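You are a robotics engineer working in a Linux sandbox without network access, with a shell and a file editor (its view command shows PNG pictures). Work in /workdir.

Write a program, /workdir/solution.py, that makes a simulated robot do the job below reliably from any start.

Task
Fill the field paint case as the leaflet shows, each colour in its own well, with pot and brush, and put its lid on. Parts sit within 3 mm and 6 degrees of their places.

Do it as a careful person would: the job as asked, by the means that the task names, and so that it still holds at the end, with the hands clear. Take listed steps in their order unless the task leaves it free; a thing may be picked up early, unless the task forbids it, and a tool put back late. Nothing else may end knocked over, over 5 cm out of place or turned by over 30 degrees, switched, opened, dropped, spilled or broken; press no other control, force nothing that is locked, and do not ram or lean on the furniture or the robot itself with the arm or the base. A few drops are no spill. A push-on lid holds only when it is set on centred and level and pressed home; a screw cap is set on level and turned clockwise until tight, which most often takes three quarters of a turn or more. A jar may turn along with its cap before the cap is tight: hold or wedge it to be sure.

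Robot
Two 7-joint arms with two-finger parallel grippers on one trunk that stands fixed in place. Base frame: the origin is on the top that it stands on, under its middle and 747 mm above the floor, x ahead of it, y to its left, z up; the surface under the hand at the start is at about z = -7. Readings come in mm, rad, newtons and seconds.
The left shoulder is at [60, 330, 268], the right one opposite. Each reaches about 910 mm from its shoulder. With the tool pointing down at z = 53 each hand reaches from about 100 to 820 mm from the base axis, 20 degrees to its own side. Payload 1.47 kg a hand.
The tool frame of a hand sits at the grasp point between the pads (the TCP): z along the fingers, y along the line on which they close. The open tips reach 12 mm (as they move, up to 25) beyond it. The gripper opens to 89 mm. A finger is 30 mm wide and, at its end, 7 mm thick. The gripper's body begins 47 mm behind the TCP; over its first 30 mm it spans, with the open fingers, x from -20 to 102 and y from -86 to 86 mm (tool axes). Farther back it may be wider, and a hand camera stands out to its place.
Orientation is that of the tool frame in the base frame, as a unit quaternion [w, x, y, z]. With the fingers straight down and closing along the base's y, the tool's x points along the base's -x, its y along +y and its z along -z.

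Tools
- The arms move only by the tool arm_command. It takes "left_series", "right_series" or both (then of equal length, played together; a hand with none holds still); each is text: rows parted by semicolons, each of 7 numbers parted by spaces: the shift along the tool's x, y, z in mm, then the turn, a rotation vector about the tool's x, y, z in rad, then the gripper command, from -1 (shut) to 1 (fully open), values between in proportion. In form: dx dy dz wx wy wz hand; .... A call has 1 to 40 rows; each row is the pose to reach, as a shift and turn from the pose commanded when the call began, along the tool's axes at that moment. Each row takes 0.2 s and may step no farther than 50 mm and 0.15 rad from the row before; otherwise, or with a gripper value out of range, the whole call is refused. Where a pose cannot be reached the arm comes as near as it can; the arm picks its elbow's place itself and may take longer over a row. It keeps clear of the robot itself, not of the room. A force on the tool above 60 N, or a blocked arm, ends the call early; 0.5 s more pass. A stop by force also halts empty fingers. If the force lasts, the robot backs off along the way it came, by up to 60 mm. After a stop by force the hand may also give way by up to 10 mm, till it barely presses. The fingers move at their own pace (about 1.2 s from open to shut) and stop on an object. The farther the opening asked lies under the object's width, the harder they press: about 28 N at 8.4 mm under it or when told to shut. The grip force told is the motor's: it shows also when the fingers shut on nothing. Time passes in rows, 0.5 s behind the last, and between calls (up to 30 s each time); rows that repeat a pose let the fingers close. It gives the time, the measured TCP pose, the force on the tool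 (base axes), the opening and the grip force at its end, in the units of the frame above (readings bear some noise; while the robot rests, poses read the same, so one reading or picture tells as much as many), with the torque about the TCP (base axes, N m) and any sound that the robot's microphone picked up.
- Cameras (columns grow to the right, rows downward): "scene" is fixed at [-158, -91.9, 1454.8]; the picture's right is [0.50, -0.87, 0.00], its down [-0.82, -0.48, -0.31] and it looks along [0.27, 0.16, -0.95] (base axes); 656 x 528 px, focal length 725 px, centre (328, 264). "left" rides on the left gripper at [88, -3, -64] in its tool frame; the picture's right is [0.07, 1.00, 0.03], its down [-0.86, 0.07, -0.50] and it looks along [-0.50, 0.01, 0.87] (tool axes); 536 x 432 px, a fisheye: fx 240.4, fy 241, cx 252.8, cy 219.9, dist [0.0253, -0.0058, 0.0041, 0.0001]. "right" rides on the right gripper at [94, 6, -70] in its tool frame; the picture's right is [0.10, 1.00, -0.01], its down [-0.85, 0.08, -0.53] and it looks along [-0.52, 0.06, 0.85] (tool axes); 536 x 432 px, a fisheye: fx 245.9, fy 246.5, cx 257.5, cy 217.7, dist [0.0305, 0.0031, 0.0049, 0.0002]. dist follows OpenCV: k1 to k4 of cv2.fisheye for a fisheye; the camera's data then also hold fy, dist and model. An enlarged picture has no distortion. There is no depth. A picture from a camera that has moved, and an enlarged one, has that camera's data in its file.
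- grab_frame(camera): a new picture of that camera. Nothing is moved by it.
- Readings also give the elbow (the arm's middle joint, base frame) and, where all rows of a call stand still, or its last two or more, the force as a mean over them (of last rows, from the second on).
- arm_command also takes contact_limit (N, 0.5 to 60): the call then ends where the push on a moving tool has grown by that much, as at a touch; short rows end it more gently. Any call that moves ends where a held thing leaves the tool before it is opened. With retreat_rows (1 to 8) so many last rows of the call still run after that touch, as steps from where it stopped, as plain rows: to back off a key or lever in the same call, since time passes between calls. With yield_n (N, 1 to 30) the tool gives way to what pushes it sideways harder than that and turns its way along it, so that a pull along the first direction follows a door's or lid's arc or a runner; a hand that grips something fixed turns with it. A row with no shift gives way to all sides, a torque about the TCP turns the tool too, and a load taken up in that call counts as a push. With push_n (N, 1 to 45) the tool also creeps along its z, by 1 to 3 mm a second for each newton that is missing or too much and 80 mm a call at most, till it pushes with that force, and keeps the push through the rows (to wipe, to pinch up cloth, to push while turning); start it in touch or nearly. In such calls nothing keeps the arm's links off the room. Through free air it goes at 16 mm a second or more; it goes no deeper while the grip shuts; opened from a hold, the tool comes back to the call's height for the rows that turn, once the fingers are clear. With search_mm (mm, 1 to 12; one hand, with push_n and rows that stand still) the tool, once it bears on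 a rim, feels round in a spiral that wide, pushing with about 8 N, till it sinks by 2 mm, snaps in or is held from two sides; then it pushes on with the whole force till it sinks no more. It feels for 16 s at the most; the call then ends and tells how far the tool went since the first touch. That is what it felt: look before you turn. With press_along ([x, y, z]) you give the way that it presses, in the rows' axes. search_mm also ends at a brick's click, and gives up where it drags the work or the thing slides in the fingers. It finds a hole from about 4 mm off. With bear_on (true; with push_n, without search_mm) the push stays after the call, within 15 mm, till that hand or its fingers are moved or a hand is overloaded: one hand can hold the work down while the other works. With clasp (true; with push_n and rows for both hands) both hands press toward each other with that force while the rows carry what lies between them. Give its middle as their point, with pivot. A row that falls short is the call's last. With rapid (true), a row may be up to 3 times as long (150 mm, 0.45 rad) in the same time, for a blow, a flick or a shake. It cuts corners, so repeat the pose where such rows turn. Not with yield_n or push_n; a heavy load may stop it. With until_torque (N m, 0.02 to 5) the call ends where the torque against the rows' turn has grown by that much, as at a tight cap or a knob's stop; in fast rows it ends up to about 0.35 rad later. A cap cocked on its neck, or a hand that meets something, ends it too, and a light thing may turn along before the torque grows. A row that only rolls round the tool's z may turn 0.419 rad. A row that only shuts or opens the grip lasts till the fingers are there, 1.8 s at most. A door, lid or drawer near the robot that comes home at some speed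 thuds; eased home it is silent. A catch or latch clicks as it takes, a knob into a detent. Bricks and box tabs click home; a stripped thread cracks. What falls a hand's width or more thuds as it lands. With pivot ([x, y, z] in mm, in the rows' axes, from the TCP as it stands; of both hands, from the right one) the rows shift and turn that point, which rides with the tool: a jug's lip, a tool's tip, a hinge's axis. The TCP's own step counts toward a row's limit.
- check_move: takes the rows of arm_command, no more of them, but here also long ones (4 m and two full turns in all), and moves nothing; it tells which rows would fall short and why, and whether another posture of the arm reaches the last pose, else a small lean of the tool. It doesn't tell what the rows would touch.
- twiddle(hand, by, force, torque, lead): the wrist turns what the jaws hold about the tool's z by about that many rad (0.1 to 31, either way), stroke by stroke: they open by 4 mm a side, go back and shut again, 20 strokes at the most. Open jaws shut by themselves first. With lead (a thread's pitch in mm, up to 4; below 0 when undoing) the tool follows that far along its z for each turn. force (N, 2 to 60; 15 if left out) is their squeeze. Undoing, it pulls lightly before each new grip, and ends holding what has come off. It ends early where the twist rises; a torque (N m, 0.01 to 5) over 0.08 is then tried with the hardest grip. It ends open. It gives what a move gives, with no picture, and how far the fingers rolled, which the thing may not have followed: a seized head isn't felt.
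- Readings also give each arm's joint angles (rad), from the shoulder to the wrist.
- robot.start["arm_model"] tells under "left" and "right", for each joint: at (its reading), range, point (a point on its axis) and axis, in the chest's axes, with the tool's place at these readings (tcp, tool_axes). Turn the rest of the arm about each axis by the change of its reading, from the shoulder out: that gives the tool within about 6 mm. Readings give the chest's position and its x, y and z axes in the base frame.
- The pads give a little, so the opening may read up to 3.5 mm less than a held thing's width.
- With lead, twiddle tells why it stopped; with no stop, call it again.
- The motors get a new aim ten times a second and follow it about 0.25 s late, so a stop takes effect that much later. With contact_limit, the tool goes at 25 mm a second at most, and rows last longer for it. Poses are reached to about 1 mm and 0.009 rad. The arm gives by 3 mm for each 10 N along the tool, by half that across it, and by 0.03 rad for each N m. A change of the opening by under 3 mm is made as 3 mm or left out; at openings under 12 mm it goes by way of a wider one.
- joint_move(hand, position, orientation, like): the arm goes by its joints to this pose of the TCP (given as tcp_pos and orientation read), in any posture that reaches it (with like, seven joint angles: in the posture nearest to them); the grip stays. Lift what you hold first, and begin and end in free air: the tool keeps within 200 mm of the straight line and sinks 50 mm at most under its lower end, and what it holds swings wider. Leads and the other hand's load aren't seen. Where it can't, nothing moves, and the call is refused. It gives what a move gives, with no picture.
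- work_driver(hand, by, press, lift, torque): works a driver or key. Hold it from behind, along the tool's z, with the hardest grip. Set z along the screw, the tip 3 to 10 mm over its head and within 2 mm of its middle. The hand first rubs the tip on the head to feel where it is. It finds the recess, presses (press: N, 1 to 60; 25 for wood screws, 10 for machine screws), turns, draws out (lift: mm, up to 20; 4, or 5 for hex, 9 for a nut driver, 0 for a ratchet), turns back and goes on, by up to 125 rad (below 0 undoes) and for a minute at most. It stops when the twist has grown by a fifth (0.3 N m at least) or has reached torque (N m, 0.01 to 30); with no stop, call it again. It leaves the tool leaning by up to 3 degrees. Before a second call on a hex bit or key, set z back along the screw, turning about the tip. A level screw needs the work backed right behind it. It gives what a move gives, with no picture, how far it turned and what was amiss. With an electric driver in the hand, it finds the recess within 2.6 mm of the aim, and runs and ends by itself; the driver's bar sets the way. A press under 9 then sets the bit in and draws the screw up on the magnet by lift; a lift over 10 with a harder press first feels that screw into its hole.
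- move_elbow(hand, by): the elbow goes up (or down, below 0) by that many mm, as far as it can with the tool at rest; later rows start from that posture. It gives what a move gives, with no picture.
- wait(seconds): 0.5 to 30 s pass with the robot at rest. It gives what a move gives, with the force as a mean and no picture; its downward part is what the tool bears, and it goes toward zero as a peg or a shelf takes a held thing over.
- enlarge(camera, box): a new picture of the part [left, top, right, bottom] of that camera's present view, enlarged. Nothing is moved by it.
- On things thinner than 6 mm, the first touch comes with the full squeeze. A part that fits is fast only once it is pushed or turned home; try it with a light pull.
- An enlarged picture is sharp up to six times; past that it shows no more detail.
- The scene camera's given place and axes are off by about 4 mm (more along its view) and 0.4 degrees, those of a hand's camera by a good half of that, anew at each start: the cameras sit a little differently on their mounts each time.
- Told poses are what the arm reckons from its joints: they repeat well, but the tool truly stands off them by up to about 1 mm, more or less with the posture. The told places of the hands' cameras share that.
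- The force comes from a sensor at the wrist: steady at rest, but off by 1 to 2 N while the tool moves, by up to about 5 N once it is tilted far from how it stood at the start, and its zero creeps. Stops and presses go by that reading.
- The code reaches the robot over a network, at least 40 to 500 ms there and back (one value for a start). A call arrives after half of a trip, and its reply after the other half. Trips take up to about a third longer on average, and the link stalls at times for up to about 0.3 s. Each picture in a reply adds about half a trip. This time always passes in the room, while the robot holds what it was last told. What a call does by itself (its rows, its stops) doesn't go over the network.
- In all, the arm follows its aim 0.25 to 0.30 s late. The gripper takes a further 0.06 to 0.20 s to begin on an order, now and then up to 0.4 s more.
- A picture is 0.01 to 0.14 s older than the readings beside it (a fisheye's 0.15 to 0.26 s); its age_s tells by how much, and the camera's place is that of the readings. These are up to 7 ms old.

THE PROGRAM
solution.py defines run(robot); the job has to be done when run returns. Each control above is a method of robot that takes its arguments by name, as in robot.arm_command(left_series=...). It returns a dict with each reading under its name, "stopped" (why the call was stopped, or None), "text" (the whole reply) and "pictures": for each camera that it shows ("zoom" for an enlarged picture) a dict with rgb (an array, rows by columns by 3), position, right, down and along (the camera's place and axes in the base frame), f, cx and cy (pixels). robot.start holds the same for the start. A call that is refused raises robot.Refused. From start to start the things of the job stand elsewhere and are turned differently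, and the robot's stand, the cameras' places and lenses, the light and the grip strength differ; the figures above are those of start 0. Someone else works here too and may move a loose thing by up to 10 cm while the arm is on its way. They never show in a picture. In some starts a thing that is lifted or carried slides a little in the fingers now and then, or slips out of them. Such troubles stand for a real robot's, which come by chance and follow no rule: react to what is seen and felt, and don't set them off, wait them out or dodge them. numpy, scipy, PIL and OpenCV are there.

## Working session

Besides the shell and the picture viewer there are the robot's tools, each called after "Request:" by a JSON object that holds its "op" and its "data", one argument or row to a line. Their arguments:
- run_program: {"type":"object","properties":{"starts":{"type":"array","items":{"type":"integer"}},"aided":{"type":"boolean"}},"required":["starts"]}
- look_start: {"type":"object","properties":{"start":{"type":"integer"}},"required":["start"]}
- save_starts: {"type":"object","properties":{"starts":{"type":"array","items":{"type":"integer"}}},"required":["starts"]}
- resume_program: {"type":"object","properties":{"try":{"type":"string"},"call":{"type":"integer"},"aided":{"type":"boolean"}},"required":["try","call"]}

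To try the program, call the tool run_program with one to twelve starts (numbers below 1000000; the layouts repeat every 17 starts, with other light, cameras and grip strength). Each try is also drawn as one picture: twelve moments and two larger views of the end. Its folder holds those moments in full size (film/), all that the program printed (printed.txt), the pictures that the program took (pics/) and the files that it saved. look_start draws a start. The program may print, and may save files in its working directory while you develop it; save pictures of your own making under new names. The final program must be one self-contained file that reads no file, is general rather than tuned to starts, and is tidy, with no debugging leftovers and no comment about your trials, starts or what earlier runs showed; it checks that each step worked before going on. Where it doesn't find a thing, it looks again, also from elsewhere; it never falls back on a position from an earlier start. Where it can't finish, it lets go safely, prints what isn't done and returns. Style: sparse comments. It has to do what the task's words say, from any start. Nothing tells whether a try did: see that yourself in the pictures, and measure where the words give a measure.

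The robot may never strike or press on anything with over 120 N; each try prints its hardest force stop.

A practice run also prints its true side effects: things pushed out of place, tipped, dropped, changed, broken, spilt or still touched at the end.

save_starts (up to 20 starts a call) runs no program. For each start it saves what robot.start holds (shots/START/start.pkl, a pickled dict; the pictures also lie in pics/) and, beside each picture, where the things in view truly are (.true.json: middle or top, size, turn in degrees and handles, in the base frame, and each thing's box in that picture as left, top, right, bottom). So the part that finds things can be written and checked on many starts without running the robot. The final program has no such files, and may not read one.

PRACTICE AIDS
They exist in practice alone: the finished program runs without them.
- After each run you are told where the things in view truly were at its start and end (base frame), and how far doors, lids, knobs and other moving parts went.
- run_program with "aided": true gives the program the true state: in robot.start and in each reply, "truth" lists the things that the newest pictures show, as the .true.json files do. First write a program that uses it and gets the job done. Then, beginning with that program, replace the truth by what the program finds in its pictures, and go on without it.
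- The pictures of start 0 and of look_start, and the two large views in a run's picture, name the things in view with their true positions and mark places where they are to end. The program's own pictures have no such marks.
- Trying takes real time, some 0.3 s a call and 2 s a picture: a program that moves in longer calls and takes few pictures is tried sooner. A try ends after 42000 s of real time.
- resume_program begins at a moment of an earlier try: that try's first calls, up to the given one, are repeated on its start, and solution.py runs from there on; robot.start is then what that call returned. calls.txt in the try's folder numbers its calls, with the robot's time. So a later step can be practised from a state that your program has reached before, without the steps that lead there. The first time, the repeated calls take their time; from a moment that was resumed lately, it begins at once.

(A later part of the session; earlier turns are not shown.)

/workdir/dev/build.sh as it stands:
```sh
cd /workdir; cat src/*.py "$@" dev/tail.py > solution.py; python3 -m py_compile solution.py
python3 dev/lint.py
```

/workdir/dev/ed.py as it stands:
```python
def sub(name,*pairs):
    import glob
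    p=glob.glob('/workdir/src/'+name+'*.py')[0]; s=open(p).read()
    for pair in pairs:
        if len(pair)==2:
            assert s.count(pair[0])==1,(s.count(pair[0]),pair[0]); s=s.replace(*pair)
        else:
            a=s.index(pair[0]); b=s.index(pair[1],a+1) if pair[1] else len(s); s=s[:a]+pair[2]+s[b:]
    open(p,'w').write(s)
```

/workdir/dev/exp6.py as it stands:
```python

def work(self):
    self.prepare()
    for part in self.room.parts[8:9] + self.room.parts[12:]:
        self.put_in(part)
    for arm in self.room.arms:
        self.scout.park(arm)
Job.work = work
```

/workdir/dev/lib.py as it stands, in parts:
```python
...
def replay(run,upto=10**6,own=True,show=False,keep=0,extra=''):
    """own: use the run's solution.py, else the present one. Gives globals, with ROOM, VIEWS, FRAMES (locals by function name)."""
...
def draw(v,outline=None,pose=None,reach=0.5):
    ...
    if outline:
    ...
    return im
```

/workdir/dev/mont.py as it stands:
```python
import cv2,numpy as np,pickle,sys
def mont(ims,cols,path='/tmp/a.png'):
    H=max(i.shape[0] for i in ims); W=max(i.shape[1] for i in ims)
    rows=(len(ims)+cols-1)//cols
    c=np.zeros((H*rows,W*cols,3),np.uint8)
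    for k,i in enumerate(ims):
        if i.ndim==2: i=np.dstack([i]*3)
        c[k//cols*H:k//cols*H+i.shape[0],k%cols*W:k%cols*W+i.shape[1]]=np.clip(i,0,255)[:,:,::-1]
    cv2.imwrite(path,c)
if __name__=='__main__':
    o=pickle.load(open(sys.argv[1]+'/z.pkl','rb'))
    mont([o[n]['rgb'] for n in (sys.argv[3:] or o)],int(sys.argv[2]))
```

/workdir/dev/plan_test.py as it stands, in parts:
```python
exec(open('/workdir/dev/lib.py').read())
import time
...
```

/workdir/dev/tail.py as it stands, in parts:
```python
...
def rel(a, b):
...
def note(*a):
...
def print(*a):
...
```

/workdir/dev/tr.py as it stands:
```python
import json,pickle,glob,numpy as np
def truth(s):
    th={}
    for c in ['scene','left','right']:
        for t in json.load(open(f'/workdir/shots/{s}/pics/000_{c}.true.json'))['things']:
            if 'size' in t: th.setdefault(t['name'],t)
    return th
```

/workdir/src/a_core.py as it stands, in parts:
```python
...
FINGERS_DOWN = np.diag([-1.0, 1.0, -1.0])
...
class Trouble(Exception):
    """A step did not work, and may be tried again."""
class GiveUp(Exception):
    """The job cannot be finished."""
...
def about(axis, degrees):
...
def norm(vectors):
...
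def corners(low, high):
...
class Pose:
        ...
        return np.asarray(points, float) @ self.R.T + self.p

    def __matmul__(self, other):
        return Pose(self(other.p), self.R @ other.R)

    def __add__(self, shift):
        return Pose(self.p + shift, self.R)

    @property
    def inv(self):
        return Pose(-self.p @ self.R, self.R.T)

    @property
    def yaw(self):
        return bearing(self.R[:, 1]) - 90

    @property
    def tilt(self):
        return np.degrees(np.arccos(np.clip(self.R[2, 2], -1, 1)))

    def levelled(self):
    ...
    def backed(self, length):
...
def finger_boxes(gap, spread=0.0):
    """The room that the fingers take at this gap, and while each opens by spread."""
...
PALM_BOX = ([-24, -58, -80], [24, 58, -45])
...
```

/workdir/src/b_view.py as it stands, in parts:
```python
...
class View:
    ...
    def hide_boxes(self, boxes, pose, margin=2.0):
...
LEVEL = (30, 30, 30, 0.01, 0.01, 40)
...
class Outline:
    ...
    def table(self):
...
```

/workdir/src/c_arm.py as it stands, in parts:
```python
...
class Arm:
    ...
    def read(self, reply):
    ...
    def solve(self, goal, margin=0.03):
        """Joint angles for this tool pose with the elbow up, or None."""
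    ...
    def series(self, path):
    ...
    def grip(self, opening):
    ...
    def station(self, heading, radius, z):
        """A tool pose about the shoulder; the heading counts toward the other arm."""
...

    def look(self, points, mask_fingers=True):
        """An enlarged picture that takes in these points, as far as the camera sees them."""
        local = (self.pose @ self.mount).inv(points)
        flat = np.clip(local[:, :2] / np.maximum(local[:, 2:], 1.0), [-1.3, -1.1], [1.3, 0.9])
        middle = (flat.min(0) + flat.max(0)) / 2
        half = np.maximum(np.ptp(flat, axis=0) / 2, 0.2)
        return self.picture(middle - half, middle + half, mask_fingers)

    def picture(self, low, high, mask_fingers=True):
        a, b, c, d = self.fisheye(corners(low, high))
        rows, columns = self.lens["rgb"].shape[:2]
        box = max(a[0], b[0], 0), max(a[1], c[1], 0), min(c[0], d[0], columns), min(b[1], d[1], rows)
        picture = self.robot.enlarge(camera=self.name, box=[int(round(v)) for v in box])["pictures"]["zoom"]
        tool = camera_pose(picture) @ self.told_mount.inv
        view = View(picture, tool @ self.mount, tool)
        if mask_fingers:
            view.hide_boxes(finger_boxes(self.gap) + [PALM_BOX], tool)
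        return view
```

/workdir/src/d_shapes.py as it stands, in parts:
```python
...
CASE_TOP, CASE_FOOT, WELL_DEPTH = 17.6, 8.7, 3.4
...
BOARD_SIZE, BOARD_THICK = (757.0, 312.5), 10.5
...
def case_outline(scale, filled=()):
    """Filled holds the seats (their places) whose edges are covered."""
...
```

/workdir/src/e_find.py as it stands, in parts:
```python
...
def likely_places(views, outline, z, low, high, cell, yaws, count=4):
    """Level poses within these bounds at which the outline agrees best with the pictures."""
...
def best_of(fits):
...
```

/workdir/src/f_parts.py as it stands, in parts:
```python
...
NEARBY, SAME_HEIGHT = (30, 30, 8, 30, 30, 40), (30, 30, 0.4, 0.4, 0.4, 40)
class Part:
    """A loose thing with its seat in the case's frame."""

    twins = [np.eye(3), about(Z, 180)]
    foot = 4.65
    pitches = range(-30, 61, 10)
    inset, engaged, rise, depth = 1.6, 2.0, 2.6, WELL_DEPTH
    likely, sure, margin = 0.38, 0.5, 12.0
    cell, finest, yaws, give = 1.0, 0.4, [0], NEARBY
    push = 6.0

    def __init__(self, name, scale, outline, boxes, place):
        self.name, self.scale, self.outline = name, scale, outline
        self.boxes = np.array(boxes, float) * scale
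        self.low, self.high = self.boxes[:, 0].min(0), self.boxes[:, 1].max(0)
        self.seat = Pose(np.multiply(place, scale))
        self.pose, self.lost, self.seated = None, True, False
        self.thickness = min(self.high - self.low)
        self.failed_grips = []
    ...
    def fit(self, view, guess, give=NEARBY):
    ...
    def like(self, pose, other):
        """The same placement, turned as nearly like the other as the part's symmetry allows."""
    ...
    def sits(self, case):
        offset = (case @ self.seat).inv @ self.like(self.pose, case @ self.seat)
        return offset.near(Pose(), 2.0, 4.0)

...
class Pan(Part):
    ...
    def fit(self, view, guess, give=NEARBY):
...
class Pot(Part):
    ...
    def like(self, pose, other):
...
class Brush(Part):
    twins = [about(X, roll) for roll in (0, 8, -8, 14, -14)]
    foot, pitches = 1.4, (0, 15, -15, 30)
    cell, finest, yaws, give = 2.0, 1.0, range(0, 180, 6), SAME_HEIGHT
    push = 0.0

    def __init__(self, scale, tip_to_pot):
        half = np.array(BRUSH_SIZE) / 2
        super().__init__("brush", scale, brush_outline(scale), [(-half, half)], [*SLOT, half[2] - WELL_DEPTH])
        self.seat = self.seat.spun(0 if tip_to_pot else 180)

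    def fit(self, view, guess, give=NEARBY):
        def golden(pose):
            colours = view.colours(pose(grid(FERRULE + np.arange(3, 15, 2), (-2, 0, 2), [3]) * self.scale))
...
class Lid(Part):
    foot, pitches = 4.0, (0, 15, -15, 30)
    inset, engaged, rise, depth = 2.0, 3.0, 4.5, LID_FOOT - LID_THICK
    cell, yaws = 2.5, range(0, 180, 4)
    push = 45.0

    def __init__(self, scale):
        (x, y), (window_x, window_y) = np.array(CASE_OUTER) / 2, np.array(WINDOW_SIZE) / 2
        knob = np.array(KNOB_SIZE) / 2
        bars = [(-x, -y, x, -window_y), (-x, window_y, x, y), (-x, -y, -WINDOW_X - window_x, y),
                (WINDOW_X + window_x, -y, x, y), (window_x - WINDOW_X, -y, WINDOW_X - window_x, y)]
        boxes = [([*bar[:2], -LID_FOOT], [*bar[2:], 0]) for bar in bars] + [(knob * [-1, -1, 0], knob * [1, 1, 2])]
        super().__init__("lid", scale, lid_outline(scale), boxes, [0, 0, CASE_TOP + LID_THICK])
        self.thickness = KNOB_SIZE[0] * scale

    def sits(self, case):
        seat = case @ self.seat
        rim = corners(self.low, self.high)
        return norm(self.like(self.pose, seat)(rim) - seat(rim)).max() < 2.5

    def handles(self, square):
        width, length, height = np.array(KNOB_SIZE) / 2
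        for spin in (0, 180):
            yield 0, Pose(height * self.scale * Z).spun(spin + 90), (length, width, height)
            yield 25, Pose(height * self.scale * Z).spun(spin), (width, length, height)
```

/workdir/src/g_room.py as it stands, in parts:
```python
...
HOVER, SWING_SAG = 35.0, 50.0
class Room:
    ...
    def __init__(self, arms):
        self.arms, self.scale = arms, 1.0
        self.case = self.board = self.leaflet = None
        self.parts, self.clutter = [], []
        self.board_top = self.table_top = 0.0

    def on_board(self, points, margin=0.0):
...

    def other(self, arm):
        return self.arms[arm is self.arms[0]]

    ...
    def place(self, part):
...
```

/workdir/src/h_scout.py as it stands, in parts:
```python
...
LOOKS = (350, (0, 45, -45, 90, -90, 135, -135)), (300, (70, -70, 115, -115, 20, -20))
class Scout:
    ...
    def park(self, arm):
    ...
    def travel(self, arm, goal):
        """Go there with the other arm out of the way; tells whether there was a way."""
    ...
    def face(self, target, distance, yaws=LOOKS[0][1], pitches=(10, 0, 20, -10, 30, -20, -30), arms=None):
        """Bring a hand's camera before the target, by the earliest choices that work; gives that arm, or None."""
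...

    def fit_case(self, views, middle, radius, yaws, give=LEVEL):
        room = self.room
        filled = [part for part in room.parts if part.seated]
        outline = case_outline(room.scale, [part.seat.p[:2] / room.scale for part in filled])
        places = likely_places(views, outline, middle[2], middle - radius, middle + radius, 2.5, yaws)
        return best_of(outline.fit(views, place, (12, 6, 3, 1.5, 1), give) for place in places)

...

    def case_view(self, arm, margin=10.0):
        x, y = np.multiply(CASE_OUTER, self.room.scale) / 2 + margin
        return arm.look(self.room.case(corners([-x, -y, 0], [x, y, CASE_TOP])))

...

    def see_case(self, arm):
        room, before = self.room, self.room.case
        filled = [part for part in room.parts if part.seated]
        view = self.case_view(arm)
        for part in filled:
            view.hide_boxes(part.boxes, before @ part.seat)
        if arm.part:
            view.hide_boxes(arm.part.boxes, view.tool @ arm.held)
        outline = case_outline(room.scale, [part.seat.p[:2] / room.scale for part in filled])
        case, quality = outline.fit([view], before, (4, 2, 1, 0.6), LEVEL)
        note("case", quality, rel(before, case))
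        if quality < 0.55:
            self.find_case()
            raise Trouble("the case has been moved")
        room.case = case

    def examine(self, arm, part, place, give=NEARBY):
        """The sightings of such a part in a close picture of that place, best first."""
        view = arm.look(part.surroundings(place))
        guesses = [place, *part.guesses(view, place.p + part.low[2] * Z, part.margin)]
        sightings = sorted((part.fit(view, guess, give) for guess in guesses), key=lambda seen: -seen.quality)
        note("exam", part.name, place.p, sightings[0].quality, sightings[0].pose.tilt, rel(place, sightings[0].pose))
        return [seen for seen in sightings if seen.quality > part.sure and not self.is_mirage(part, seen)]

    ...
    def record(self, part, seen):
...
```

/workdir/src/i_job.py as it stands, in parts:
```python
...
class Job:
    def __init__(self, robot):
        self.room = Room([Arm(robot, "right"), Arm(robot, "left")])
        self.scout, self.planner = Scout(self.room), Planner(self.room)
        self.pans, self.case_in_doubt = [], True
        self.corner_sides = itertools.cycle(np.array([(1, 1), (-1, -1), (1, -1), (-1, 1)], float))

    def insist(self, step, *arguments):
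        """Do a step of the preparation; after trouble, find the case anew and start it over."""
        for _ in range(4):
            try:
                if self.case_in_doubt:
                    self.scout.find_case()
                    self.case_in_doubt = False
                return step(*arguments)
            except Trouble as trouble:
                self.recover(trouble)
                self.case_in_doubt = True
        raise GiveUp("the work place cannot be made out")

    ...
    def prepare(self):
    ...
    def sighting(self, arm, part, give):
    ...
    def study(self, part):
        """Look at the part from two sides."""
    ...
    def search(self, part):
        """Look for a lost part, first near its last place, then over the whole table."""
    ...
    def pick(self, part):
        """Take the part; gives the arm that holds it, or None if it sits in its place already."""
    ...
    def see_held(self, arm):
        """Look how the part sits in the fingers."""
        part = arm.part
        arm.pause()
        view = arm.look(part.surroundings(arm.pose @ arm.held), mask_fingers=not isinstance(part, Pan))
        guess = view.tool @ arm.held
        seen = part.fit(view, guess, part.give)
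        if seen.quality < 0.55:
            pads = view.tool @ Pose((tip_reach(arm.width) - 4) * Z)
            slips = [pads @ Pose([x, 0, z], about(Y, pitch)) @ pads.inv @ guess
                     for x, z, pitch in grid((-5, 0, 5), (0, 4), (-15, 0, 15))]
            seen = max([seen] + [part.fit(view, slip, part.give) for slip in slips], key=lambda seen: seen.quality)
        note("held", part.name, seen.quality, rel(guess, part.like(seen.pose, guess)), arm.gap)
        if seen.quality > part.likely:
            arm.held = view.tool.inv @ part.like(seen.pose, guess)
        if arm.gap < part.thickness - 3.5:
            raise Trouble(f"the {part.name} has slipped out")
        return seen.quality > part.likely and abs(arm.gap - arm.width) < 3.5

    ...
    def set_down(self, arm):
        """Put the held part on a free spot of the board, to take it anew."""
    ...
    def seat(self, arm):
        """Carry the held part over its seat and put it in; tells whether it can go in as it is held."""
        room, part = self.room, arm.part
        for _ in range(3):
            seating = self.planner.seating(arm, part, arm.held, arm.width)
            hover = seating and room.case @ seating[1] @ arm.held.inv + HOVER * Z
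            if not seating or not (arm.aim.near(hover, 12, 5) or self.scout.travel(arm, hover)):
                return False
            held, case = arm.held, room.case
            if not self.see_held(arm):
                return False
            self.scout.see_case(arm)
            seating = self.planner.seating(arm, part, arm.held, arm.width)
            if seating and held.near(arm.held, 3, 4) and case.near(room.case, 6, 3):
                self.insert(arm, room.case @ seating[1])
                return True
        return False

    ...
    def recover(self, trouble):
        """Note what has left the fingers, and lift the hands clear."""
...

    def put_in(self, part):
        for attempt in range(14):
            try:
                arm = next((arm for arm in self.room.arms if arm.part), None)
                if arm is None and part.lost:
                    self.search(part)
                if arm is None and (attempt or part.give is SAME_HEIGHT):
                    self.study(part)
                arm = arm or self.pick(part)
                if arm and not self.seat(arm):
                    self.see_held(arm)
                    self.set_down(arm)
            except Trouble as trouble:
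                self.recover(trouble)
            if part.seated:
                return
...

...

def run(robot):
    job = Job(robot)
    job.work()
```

```bash
cd /workdir
grep -A200 "SEATED pan 9" runs/019_start1/notes.txt | cut -c1-110 | grep -v " case " | head -62; echo; grep -A22 "SEATED pan 9" runs/019_start13/notes.txt | cut -c1-110; echo; grep -v assign runs/019_start2/notes.txt | grep -A16 "clutter" | cut -c1-170
```

```text
#163 t181 SEATED pan 9 [0.  0.1 0.6 0.1 0.5 0.2]
#167 t188 exam brush [441.52 395.51  12.22] 0.86 32.33 [-0.2  0.2  2.1 32.3 -1.7  0.5]
#170 t192 exam brush [441.52 395.51  12.22] 0.86 30.94 [ 0.   0.3  2.2 30.9 -1.2  0.3]
#170 t192 crossed 2 [441.21 395.39  13.83] 0.92 [ 0.1 -0.2 -0.4  0.   0.8 -0.5]
#171 t192 grip brush left 26.78 11.53 8.00 [ 40.8   0.  -20.5   0.    0.    0. ]
#176 t203 exam brush [441.04 395.53  12.22] 0.86 0.03 [-0.5 -0.2 -0.1  0.  -0.   0.1]
#180 t208 gap 11.20 [ 0.3  0.4 -0.1]
#185 t216 held brush 0.55 [ 1.4 -0.2 -0.   0.  -0.   0.2] 11.20
#188 t221 insert brush -0.48 [ 0.4  0.5 -0.2] [ 0.9  0.2 -0.5  0.   0.   0. ]
#192 t226 exam brush [237.63 343.12  18.05] 0.61 7.96 [-1.   0.1  0.1 -0.   0.1 -0. ]
#193 t226 SEATED brush [-0.9  0.4  0.2  0.   0.  -0. ]
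#194 t226 grip pot left 5.26 38.56 8.00 [  0.    0.  -20.3   0.    0.  150. ]
#200 t234 exam pot [459.64 549.67  16.66] 0.82 0.16 [-0.4  0.1  1.  -0.1  0.1 -0. ]
#204 t238 gap 38.00 [ 0.2  0.3 -0.1]
#209 t245 held pot 0.72 [-0.8 -0.1 -0.7  0.1  0.7 -0. ] 38.00
#212 t252 insert pot 0.01 [-0.7 -0.9  0.9] [-0.  -0.2  0.   0.   0.1  0.1]
#213 t254 pressed -0.19 [0.  0.3 1.4] 38.00
#218 t259 exam pot [295.6  220.55  22.17] 0.72 0.17 [ 0.8 -0.4  0.5 -0.1  0.1  0. ]
#219 t259 SEATED pot [-0.6  0.4  0.2 -0.2 -0.  -0. ]
#220 t259 grip lid left 6.54 15.40 8.00 [  0.   0. -29.   0.   0. -90.]
#226 t266 exam lid [404.43  31.1   16.66] 0.94 0.17 [ 0.2  0.7  0.5 -0.2  0.  -0. ]
#230 t270 gap 15.70 [ 0.1  0.5 -0.2]
#235 t276 held lid 0.72 [ 0.2  0.5  0.1 -0.  -0.1  0. ] 15.70
#249 t295 held lid 0.73 [ 0.  0.  0. -0.  0.  0.] 15.10
#263 t313 held lid 0.77 [-0.  -0.1 -6.3  0.2  0.1  0. ] 15.10
#277 t331 held lid 0.75 [-0.   0.1 -0.1 -0.  -0.  -0. ] 15.10
#291 t349 held lid 0.82 [ 0.1 -0.1 -4.2  0.1  0.   0. ] 15.10
#305 t366 held lid 0.79 [-0.1  0.1 -0.  -0.  -0.  -0. ] 15.10
#319 t384 held lid 0.78 [-0.  0. -0.  0. -0. -0.] 15.10
#333 t402 held lid 0.79 [ 0. -0.  0. -0.  0.  0.] 15.10
#347 t419 held lid 0.78 [-0.  0.  0. -0. -0. -0.] 15.10
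#361 t437 held lid 0.77 [-0.1  0.  -0.  -0.  -0.   0. ] 15.10
#375 t454 held lid 0.79 [ 0. -0. -0.  0.  0.  0.] 15.10
#387 t471 STOP stopped in row 16 (left hand): the held thing left the tool; the commanded pose is now the meas
#387 t471 TROUBLE stopped in row 16 (left hand): the held thing left the tool; the commanded pose is now the m
#399 t484 exam lid [285.41 305.96  36.55] 0.79 0.76 [-0.   0.1  1.3  1.3 -0.1  0.1]
#400 t484 exam lid [235.27 356.15  -2.04] 0.30 6.67 [-0.   0.1 -3.6  0.9  2.3  0.1]
#403 t488 exam lid [285.25 305.93  37.85] 0.94 0.24 [ 0.3 -0.8  0.6  0.9 -0.  -0.1]
#406 t493 exam lid [285.25 305.93  37.85] 0.94 0.11 [ 0.5 -0.9  0.7  0.8 -0.  -0.1]
#406 t493 crossed 2 [286.12 306.27  38.49] 0.96 [ 0.1 -0.   0.  -0.  -0.   0. ]
#407 t493 grip lid left 3.92 15.40 8.00 [  0.   0. -29.   0.   0. -90.]
#412 t498 exam lid [286.12 306.27  38.49] 0.91 0.15 [-0.4  0.8 -0.1 -0.3 -0.1  0. ]

#163 t226 SEATED pan 9 [-0.2  0.2  0.7 -0.1  0.5 -0.1]
#169 t238 exam brush [437.09  36.64  22.33] 0.86 1.08 [ 0.4 -0.7  0.7  0.3 -1.   0. ]
#172 t243 exam brush [437.09  36.64  22.33] 0.86 1.23 [-0.1 -0.3 -0.2  0.7 -1.   0.1]
#172 t243 crossed 2 [436.55  36.55  20.12] 0.93 [-0.5  0.2 -2.9  0.   2.  -0. ]
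#173 t243 grip brush left 5.92 11.33 8.00 [   8.     0.   -20.6   -0.    -0.  -180. ]
#178 t252 exam brush [436.55  36.55  20.12] 0.75 0.08 [-0.4  0.1 -0.1 -0.   0.1 -0.4]
#182 t257 gap 11.30 [ 0.2 -0.2  0.4]
#187 t264 held brush 0.56 [  4.3   0.   -2.   -0.  -15.   -0.1] 11.30
#188 t264 case 0.86 [ 1.   1.   0.5  0.  -0.   0.1]
#192 t268 held brush 0.56 [-0.1 -0.1 -0.  -0.   0.   0.3] 11.30
#193 t268 case 0.78 [ 0.4 -0.2  0.2  0.   0.   0.1]
#195 t274 insert brush 2.32 [-0.5  2.6  7.5] [ 1.5  0.2  2.3  0.  -0.5  0.1]
#196 t277 wiggle 1.85 [-0.3  1.3  5.5] [ 2.1  0.4  1.9 -0.2 -0.8 -0.1]
#196 t277 TROUBLE the brush did not go in
#200 t282 held brush 0.79 [  8.6  -0.   -2.1  -0.  -15.   -0.1] 11.30
#201 t282 case 0.73 [-0.1 -0.1  0.3  0.   0.   0. ]
#205 t286 held brush 0.61 [-36.9   1.1  -6.2  -0.1  14.8   0.8] 11.30
#206 t286 case 0.73 [ 0.2  0.1 -0.4  0.   0.  -0.1]
#210 t291 held brush 0.17 [-3.5  2.1 -2.6  0.   0.  -5.2] 11.30
#212 t292 held brush 0.25 [-9.5  0.9 -0.7  0.  15.  -0. ] 11.30
#214 t296 stopover [345.97  92.87  58.14] 164.00 0.86
#223 t311 exam brush [330.46 106.48  12.4 ] 0.86 31.26 [ 20.1  -0.8   4.7 -31.3  -1.5  -1.4]
#226 t317 exam brush [330.46 106.48  12.4 ] 0.86 20.33 [ 20.1  -0.9   2.8 -20.3   0.6  -1. ]

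#139 t146 clutter [array([250.,  83.,   1.,   3.]), array([405.,  68.,   5.,   1.]), array([423.,  70.,   5.,   1.]), array([411.,  -7.,   5.,   1.]), array([428.,  -6., 
#141 t150 CHECK left hand would fall short: row 1 (row 1: the arm would meet the other arm; short by 21.0 mm and 0.017 rad; no clear posture reaches the last pose from he
#141 t150 no stand left 32.22
#142 t150 CHECK right hand would fall short: row 1 (row 1: the arm would meet the robot's body; short by 208.0 mm and 1.309 rad; no clear posture reaches the last pose fr
#142 t150 no stand right 41.38
#142 t150 TROUBLE there is no room to take the pan 9
#147 t167 exam pan 9 [ 123.36 -252.04    3.32] 0.65 0.24 [-0.2  1.1 -2.3  1.6  1.9  0. ]
#148 t167 exam pan 9 [ 134.37 -404.1    17.01] 0.45 5.36 [   6.2   -2.8    6.5    6.  -102.1   65.8]
#153 t176 exam pan 9 [ 122.22 -253.34   -0.38] 0.82 0.31 [ 0.4  0.2  1.7  0.  -0.3 -0.1]
#161 t189 exam pan 9 [ 122.22 -253.34   -0.38] 0.82 0.56 [-0.2 -0.2  1.7  0.4  0.4 -0.1]
#161 t189 crossed 2 [ 121.92 -253.05   -0.94] 0.59 [ 0.  -0.1 -2.3  0.5 -4.1 -0.1]
#165 t197 CHECK left hand would fall short: row 1 (row 1: the arm would meet the other arm; short by 21.0 mm and 0.017 rad; no clear posture reaches the last pose from he
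#165 t197 no stand left 32.23
#166 t197 CHECK right hand would fall short: row 1 (row 1: the arm would meet the robot's body; short by 208.0 mm and 1.309 rad; no clear posture reaches the last pose fr
#166 t197 no stand right 41.38
#166 t197 TROUBLE there is no room to take the pan 9
#171 t214 exam pan 9 [ 123.39 -252.11    3.17] 0.68 0.30 [-0.3  1.  -2.1  1.7  2.1 -0. ]
```

```bash
cd /workdir && grep -A9 "#235" runs/019_start1/notes.txt | cut -c1-110 | head -8; tail -5 runs/019_start1/notes.txt | cut -c1-130; cat > /tmp/t.py <<'E'
exec(open('/workdir/dev/lib.py').read())
st,log=pickle.load(open('runs/019_start2/log.pkl','rb')); print(log[141][2]['text']); print(log[140][2]['text'])
G=replay('runs/019_start1',upto=412,keep=200,extra='\nprint=lambda *a:0\n'); V=G['VIEWS']
mont([draw(V[c]) for c in (209,226,235,236,412)]+[V[236].raw],3)
E
python3 /tmp/t.py
```

```text
#235 t276 held lid 0.72 [ 0.2  0.5  0.1 -0.  -0.1  0. ] 15.70
#236 t276 case 0.41 [-0.3  0.3 -0.1 -0.  -0.  -0. ]
#244 t287 TROUBLE the case is not to be seen
#249 t295 held lid 0.73 [ 0.  0.  0. -0.  0.  0.] 15.10
#250 t295 case 0.40 [-0.4  0.2 -0.1 -0.  -0.  -0. ]
#258 t305 TROUBLE the case is not to be seen
#263 t313 held lid 0.77 [-0.  -0.1 -6.3  0.2  0.1  0. ] 15.10
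#264 t313 case 0.36 [-0.1  0.4  0.2  0.  -0.   0. ]
#406 t493 crossed 2 [286.12 306.27  38.49] 0.96 [ 0.1 -0.   0.  -0.  -0.   0. ]
#407 t493 grip lid left 3.92 15.40 8.00 [  0.   0. -29.   0.   0. -90.]
#412 t498 exam lid [286.12 306.27  38.49] 0.91 0.15 [-0.4  0.8 -0.1 -0.3 -0.1  0. ]
#413 t498 case 0.12 [ 0.7 -1.9 -2.9 -0.   0.  -0. ]
#433 t529 TROUBLE the case is not to be seen
right hand would fall short: row 1 (row 1: the arm would meet the robot's body; short by 208.0 mm and 1.309 rad; no clear posture reaches the last pose from here; it does with the tool turned by [-0.052, 0.454, -0.262] rad about the base axes)
left hand would fall short: row 1 (row 1: the arm would meet the other arm; short by 21.0 mm and 0.017 rad; no clear posture reaches the last pose from here; it does with the tool turned by [-0.209, -0.157, 0.052] rad about the base axes)
end
```

View /tmp/a.png

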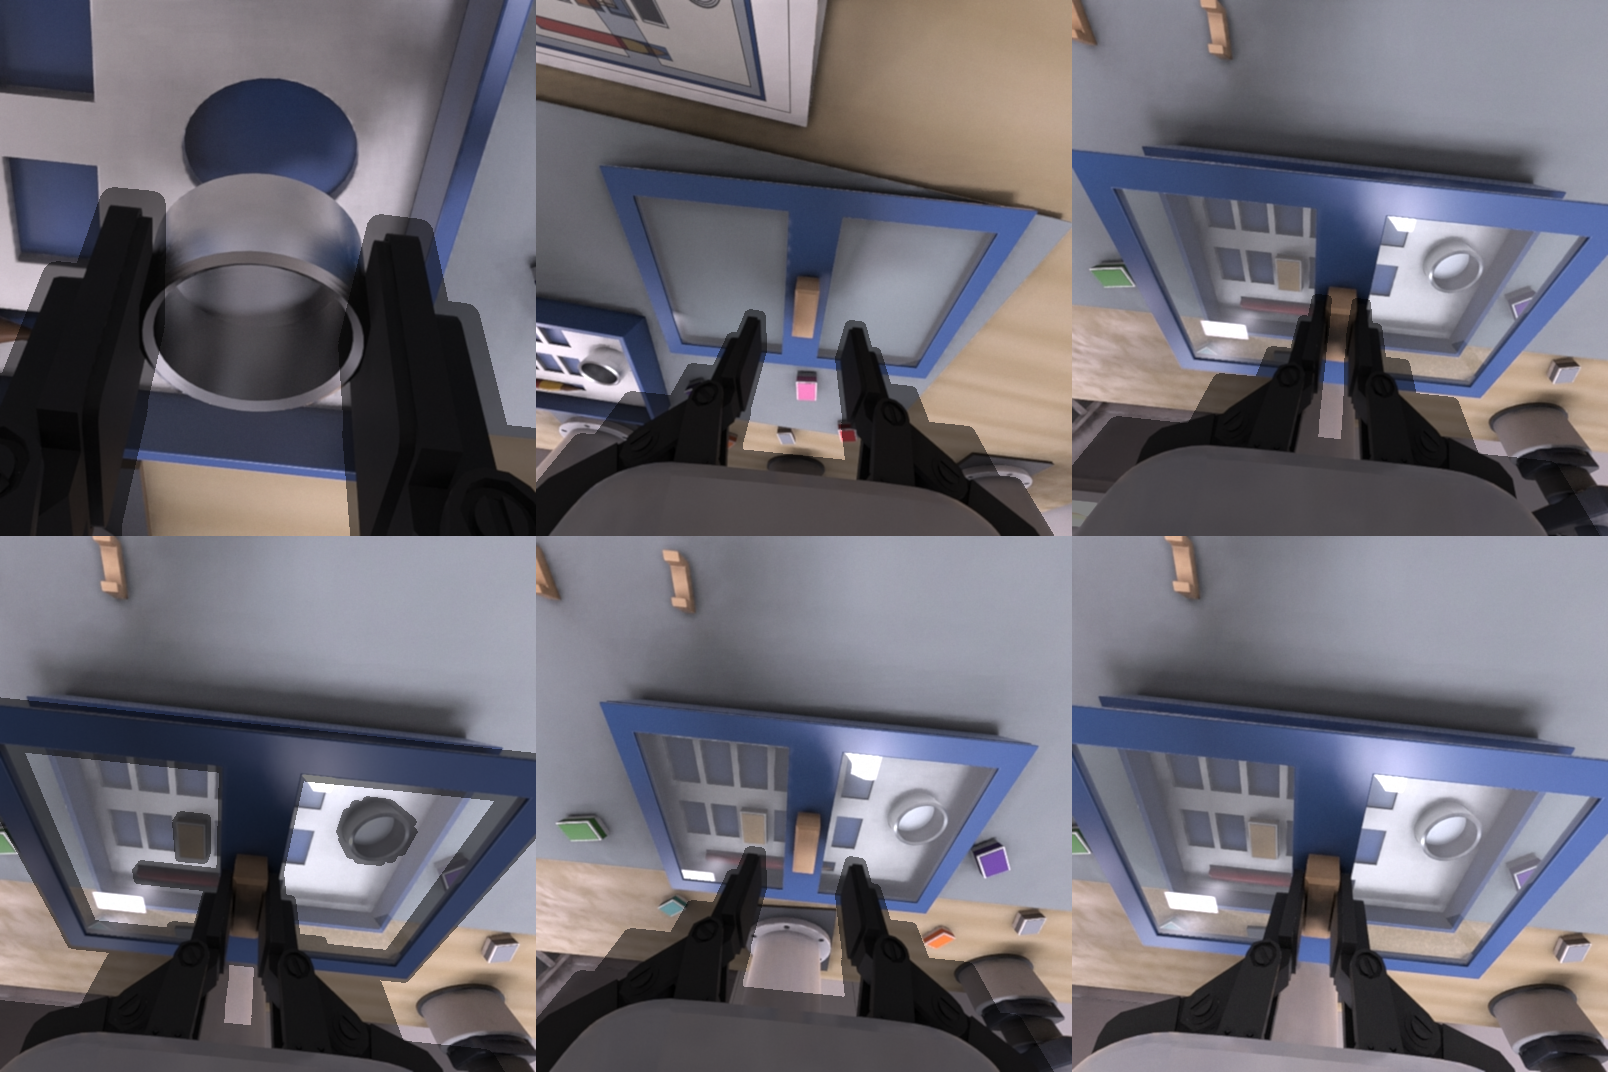

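```bash
cd /workdir && cat > /tmp/e.py <<'E'
exec(open('/workdir/dev/ed.py').read())
sub('f',('''    push = 6.0
''','''    push, vantage, slip_pitches = 6.0, (0, 0, -35), (-15, 0, 15)
'''),('''    push = 0.0
''','''    push, slip_pitches = 0.0, [0]
'''),('''    push = 45.0
''','''    push, vantage = 45.0, (-35, 0, -40)
'''),
('offset.near(Pose(), 2.0, 4.0)','offset.near(Pose(), 2.4, 4.0)'),
('''        seat = case @ self.seat
        rim = corners(self.low, self.high)
        return norm(self.like(self.pose, seat)(rim) - seat(rim)).max() < 2.5
''','''        """The lid hides the case, but only lies this low with its foot inside the walls."""
        seat, rim = case @ self.seat, corners(self.low, self.high)
        offsets = self.like(self.pose, seat)(rim) - seat(rim)
        return norm(offsets).max() < 8 and abs(offsets[:, 2]).max() < 2.5
'''))
sub('c',('''    def look(self, points, mask_fingers=True):''','''    def look(self, points, masked=True):'''),('middle + half, mask_fingers)','middle + half, masked)'),
('high, mask_fingers=True):','high, masked=True):'),
('''        if mask_fingers:
            view.hide_boxes(finger_boxes(self.gap) + [PALM_BOX], tool)
''','''        if masked:
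            view.hide_boxes(finger_boxes(self.gap) + [PALM_BOX], tool)
        if masked and self.part:
            view.hide_boxes([(self.part.low, self.part.high)], tool @ self.held)
'''))
sub('g',('''        self.parts, self.clutter = [], []
''','''        self.parts, self.clutter = [], []
        self.case_in_doubt = True
'''),('''    def other(self''','''    @property
    def carrier(self):
        return next((arm for arm in self.arms if arm.part), None)

    def other(self'''))
sub('h',('    def fit_case(','    def case_view(','''    def case_edges(self):
        room = self.room
        return case_outline(room.scale, [part.seat.p[:2] / room.scale for part in room.parts if part.seated])

    def fit_case(self, views, middle, radius, yaws, give=LEVEL):
        outline = self.case_edges()
        places = likely_places(views, outline, middle[2], middle - radius, middle + radius, 2.5, yaws)
        return best_of(outline.fit(views, place, (12, 6, 3, 1.5, 1), give) for place in places)

    def overviews(self):
        """Wide pictures: about the case's last place, then of the whole table."""
        room = self.room
        arms = [room.carrier] if room.carrier else room.arms
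        near = (self.face(room.case.p, *look, arms=arms) for look in (LOOKS if room.case else ()))
        far = (self.travel(arm, arm.station(heading, 470, 340)) and arm for heading in (40, 0) for arm in arms)
        for arm in filter(None, itertools.chain(near, far)):
            yield [arm.picture((left, -1.1), (left + 1.45, 0.35)) for left in (-1.3, -0.15)]

    def find_case(self):
        room = self.room
        middle = np.array([350, 0, room.case.p[2] if room.case else BOARD_THICK + CASE_FOOT])
        yaws = room.case.yaw + np.arange(-80, 81, 4) if room.case else range(0, 360, 4)
        for views in self.overviews():
            case, quality = self.fit_case(views, middle, np.array([280, 600, 0]), yaws)
            note("find case", quality, case.p, case.yaw)
            if quality > 0.5:
                room.case, room.case_in_doubt = case, False
                return
        raise Trouble("the case is not to be seen")

'''),
('    def see_case(self','    def examine(','''    def see_case(self, arm):
        room, view = self.room, self.case_view(arm)
        for part in room.parts:
            if part.seated:
                view.hide_boxes(part.boxes, room.place(part))
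        case, quality = self.case_edges().fit([view], room.case, (4, 2, 1, 0.6), LEVEL)
        note("case", quality, rel(room.case, case))
        if quality < 0.55:
            case, quality = self.fit_case([view], room.case.p, 25, room.case.yaw + np.arange(-8, 9, 2))
            note("case again", quality, rel(room.case, case))
        if quality < 0.45:
            room.case_in_doubt = True
            raise Trouble("the case is not where it was")
        room.case = case

'''))
sub('i',('        self.pans, self.case_in_doubt = [], True\n','        self.pans = []\n'),
('''                if self.case_in_doubt:
                    self.scout.find_case()
                    self.case_in_doubt = False
''','''                if self.room.case_in_doubt:
                    self.scout.find_case()
'''),('                self.case_in_doubt = True','                self.room.case_in_doubt = True'),
('mask_fingers=not isinstance(part, Pan))','masked=False)'),
('(0, 4), (-15, 0, 15))','(0, 4), part.slip_pitches)'),
('@ arm.held.inv + HOVER * Z','@ arm.held.inv @ Pose(part.vantage)'),
('''            self.scout.see_case(arm)
        finally:''','''            if not isinstance(part, Lid):
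                self.scout.see_case(arm)
        finally:'''),
('    def put_in(','def run(','''    def try_once(self, part, look_first):
        room = self.room
        arm = room.carrier
        if room.case_in_doubt:
            with suppress(Trouble):
                self.scout.find_case()
        if arm is None:
            if room.case_in_doubt:
                raise GiveUp("the case is nowhere to be seen")
            if part.lost:
                self.search(part)
            if look_first:
                self.study(part)
            arm = self.pick(part)
        if arm and (room.case_in_doubt or not self.seat(arm)):
            self.see_held(arm)
            self.set_down(arm)

    def put_in(self, part):
        for attempt in range(14):
            try:
                self.try_once(part, attempt > 0 or isinstance(part, Brush))
            except Trouble as trouble:
                self.recover(trouble)
            if part.seated:
                return
        raise GiveUp(f"the {part.name} would not go into its place")

    def inspect(self, parts):
        """Look from above whether these parts still sit in their places."""
        room = self.room
        arm = self.scout.face(room.case.p, 190, pitches=(-10, 0, -20, 10, 20, -30))
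        if arm is None:
            raise Trouble("no camera gets above the case")
        self.scout.see_case(arm)
        for part in parts:
            part.pose = room.place(part)
            seen = self.sighting(arm, part, SAME_HEIGHT)
            if seen:
                self.scout.record(part, seen)
            part.seated = bool(seen) and part.sits(room.case)
            note("inspect", part.name, "ok" if part.seated else "ASKEW", rel(room.case @ part.seat, part.like(part.pose, room.case @ part.seat)))

    def work(self):
        self.prepare()
        *contents, lid = self.room.parts
        for part in contents:
            self.put_in(part)
        self.insist(self.inspect, contents)
        for part in contents + [lid]:
            if not part.seated:
                self.put_in(part)
        for arm in self.room.arms:
            self.scout.park(arm)


'''))
E
python3 /tmp/e.py; cat > dev/exp5.py <<'E'

def run(robot):
    job = Job(robot); room = job.room
    job.scout.find_case()
    for arm in room.arms: job.scout.park(arm)
    out = []
    for gap in (88, 40):
      for arm in room.arms: arm.grip(gap)
      for arm, d, lean, cam, roll in itertools.product(room.arms, (-18, 39, 70, 96, 129), (10, 20, 30, 40, 50), (1, -1), (0, 15, -15)):
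        if lean > 30 and cam == 1 or (roll and (gap == 88 or d == 39)): continue
        R = about(Z, d) @ about(Y, lean) @ about(X, roll) @ about(Z, 90 + 90 * cam) @ FINGERS_DOWN
        pose = Pose([122, -254, -4 + 15 * np.sin(np.radians(lean))], R).backed(23)
        out.append((gap, arm.name, d, lean, cam, roll, arm.solve(pose), robot.check_move(**arm.series([pose]))["text"]))
    import pickle; pickle.dump(out, open('out.pkl', 'wb'))
E
sh dev/build.sh dev/exp5.py
```

```text
(no output)
```

Request:
{"op": "run_program", "data": {
  "starts": [2],
  "aided": true
}}

```text
start 2: the program ran to its end; ended at 36 s after 299 calls; force stops 0; side effects: none; picture: runs/020_start2/film.png
truly, at the start (base frame, mm): large yellow paint pan middle [209.0, 156.0, 10.0], turned 174.0 degrees; large orange paint pan middle [253.0, -380.0, 10.0], turned 28.0 degrees; large red paint pan middle [147.0, -2.0, -1.0], turned 49.0 degrees; large pink paint pan middle [282.0, -361.0, 10.0], turned 32.0 degrees; large purple paint pan middle [137.0, -413.0, -1.0], turned 120.0 degrees; large blue paint pan middle [252.0, -437.0, 10.0], turned -86.0 degrees; large teal paint pan middle [168.0, 57.0, -1.0], turned -141.0 degrees; large green paint pan middle [172.0, -139.0, -1.0], turned -1.0 degrees; large beige paint pan middle [122.0, -254.0, -1.0], turned -51.0 degrees; large brown paint pan middle [250.0, 67.0, 10.0], turned 173.0 degrees; large grey paint pan middle [370.0, 129.0, 10.0], turned -135.0 degrees; large black paint pan middle [275.0, 264.0, 6.0], turned -3.0 degrees; steel water pot middle [451.0, 125.0, 14.0], turned -134.0 degrees; red travel brush middle [417.0, 19.0, 15.0], turned -86.0 degrees; paint case lid middle [432.0,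 -353.0, 19.0], turned 102.0 degrees; paint work board middle [359.0, -125.0, 4.0], turned -86.0 degrees
truly, at the end (base frame, mm): large yellow paint pan middle [209.0, 156.0, 10.0], turned 174.0 degrees; large orange paint pan middle [253.0, -380.0, 10.0], turned 28.0 degrees; large red paint pan middle [147.0, -2.0, -1.0], turned 49.0 degrees; large pink paint pan middle [282.0, -361.0, 10.0], turned 32.0 degrees; large purple paint pan middle [137.0, -413.0, -1.0], turned 120.0 degrees; large blue paint pan middle [252.0, -437.0, 10.0], turned -86.0 degrees; large teal paint pan middle [168.0, 57.0, -1.0], turned -141.0 degrees; large green paint pan middle [172.0, -139.0, -1.0], turned -1.0 degrees; large beige paint pan middle [122.0, -254.0, -1.0], turned -51.0 degrees; large brown paint pan middle [250.0, 67.0, 10.0], turned 173.0 degrees; large grey paint pan middle [370.0, 129.0, 10.0], turned -135.0 degrees; large black paint pan middle [275.0, 264.0, 6.0], turned -3.0 degrees; steel water pot middle [451.0, 125.0, 14.0], turned -134.0 degrees; red travel brush middle [417.0, 19.0, 15.0], turned -86.0 degrees; paint case lid middle [432.0, -353.0, 19.0], turned 102.0 degrees; teal t-shirt middle [345.0, 475.0, 23.0], its own corners (two of the hem, then the upper outer ends) [[267.0, 491.0, -5.0], [336.0, 446.0, -2.0], [339.0, 389.0, -6.0], [284.0, 560.0, -6.0]], the middle of its top edge [445.0, 457.0, 2.0], 18% lying open
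real 110 s, cpu 3 s, 147 MB
```

```bash
cd /workdir && python3 - <<'E'
import pickle,collections
out=pickle.load(open('runs/020_start2/out.pkl','rb'))
T=collections.defaultdict(str)
for gap,arm,d,lean,cam,roll,q,t in out:
    T[arm,cam,gap,roll,d]+=('.' if 'no clear' in t else ('Y' if q is not None else 'y'))
for k in sorted({k[:4] for k in T}): print(k,[T.get(k+(d,),'') for d in (-18,39,70,96,129)])
E
```

```text
('left', -1, 40, -15) ['....Y', '', '...YY', '....Y', '.....']
('left', -1, 40, 0) ['.....', '...YY', '...YY', '...YY', '....Y']
('left', -1, 40, 15) ['.....', '', '..YYY', '.YYYY', '..YYY']
('left', -1, 88, 0) ['.....', '...YY', '...YY', '...YY', '.....']
('left', 1, 40, -15) ['...', '', '.YY', '..Y', '...']
('left', 1, 40, 0) ['...', '.YY', '.YY', '.yy', '...']
('left', 1, 40, 15) ['...', '', '.YY', 'YYY', '..y']
('left', 1, 88, 0) ['...', '.YY', '.YY', '.yy', '...']
('right', -1, 40, -15) ['....y', '', '...yy', '....y', '.....']
('right', -1, 40, 0) ['.....', '...yy', '...yy', '...yy', '.....']
('right', -1, 40, 15) ['.....', '', '...yy', '.yYYy', '..YYy']
('right', -1, 88, 0) ['.....', '...yy', '...yy', '...yy', '.....']
('right', 1, 40, -15) ['...', '', '.yY', '..y', '...']
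('right', 1, 40, 0) ['...', '.yY', '.yY', '.yY', '...']
('right', 1, 40, 15) ['...', '', 'yyY', 'yyY', '..Y']
('right', 1, 88, 0) ['...', '.yY', '.yY', '..Y', '...']
```

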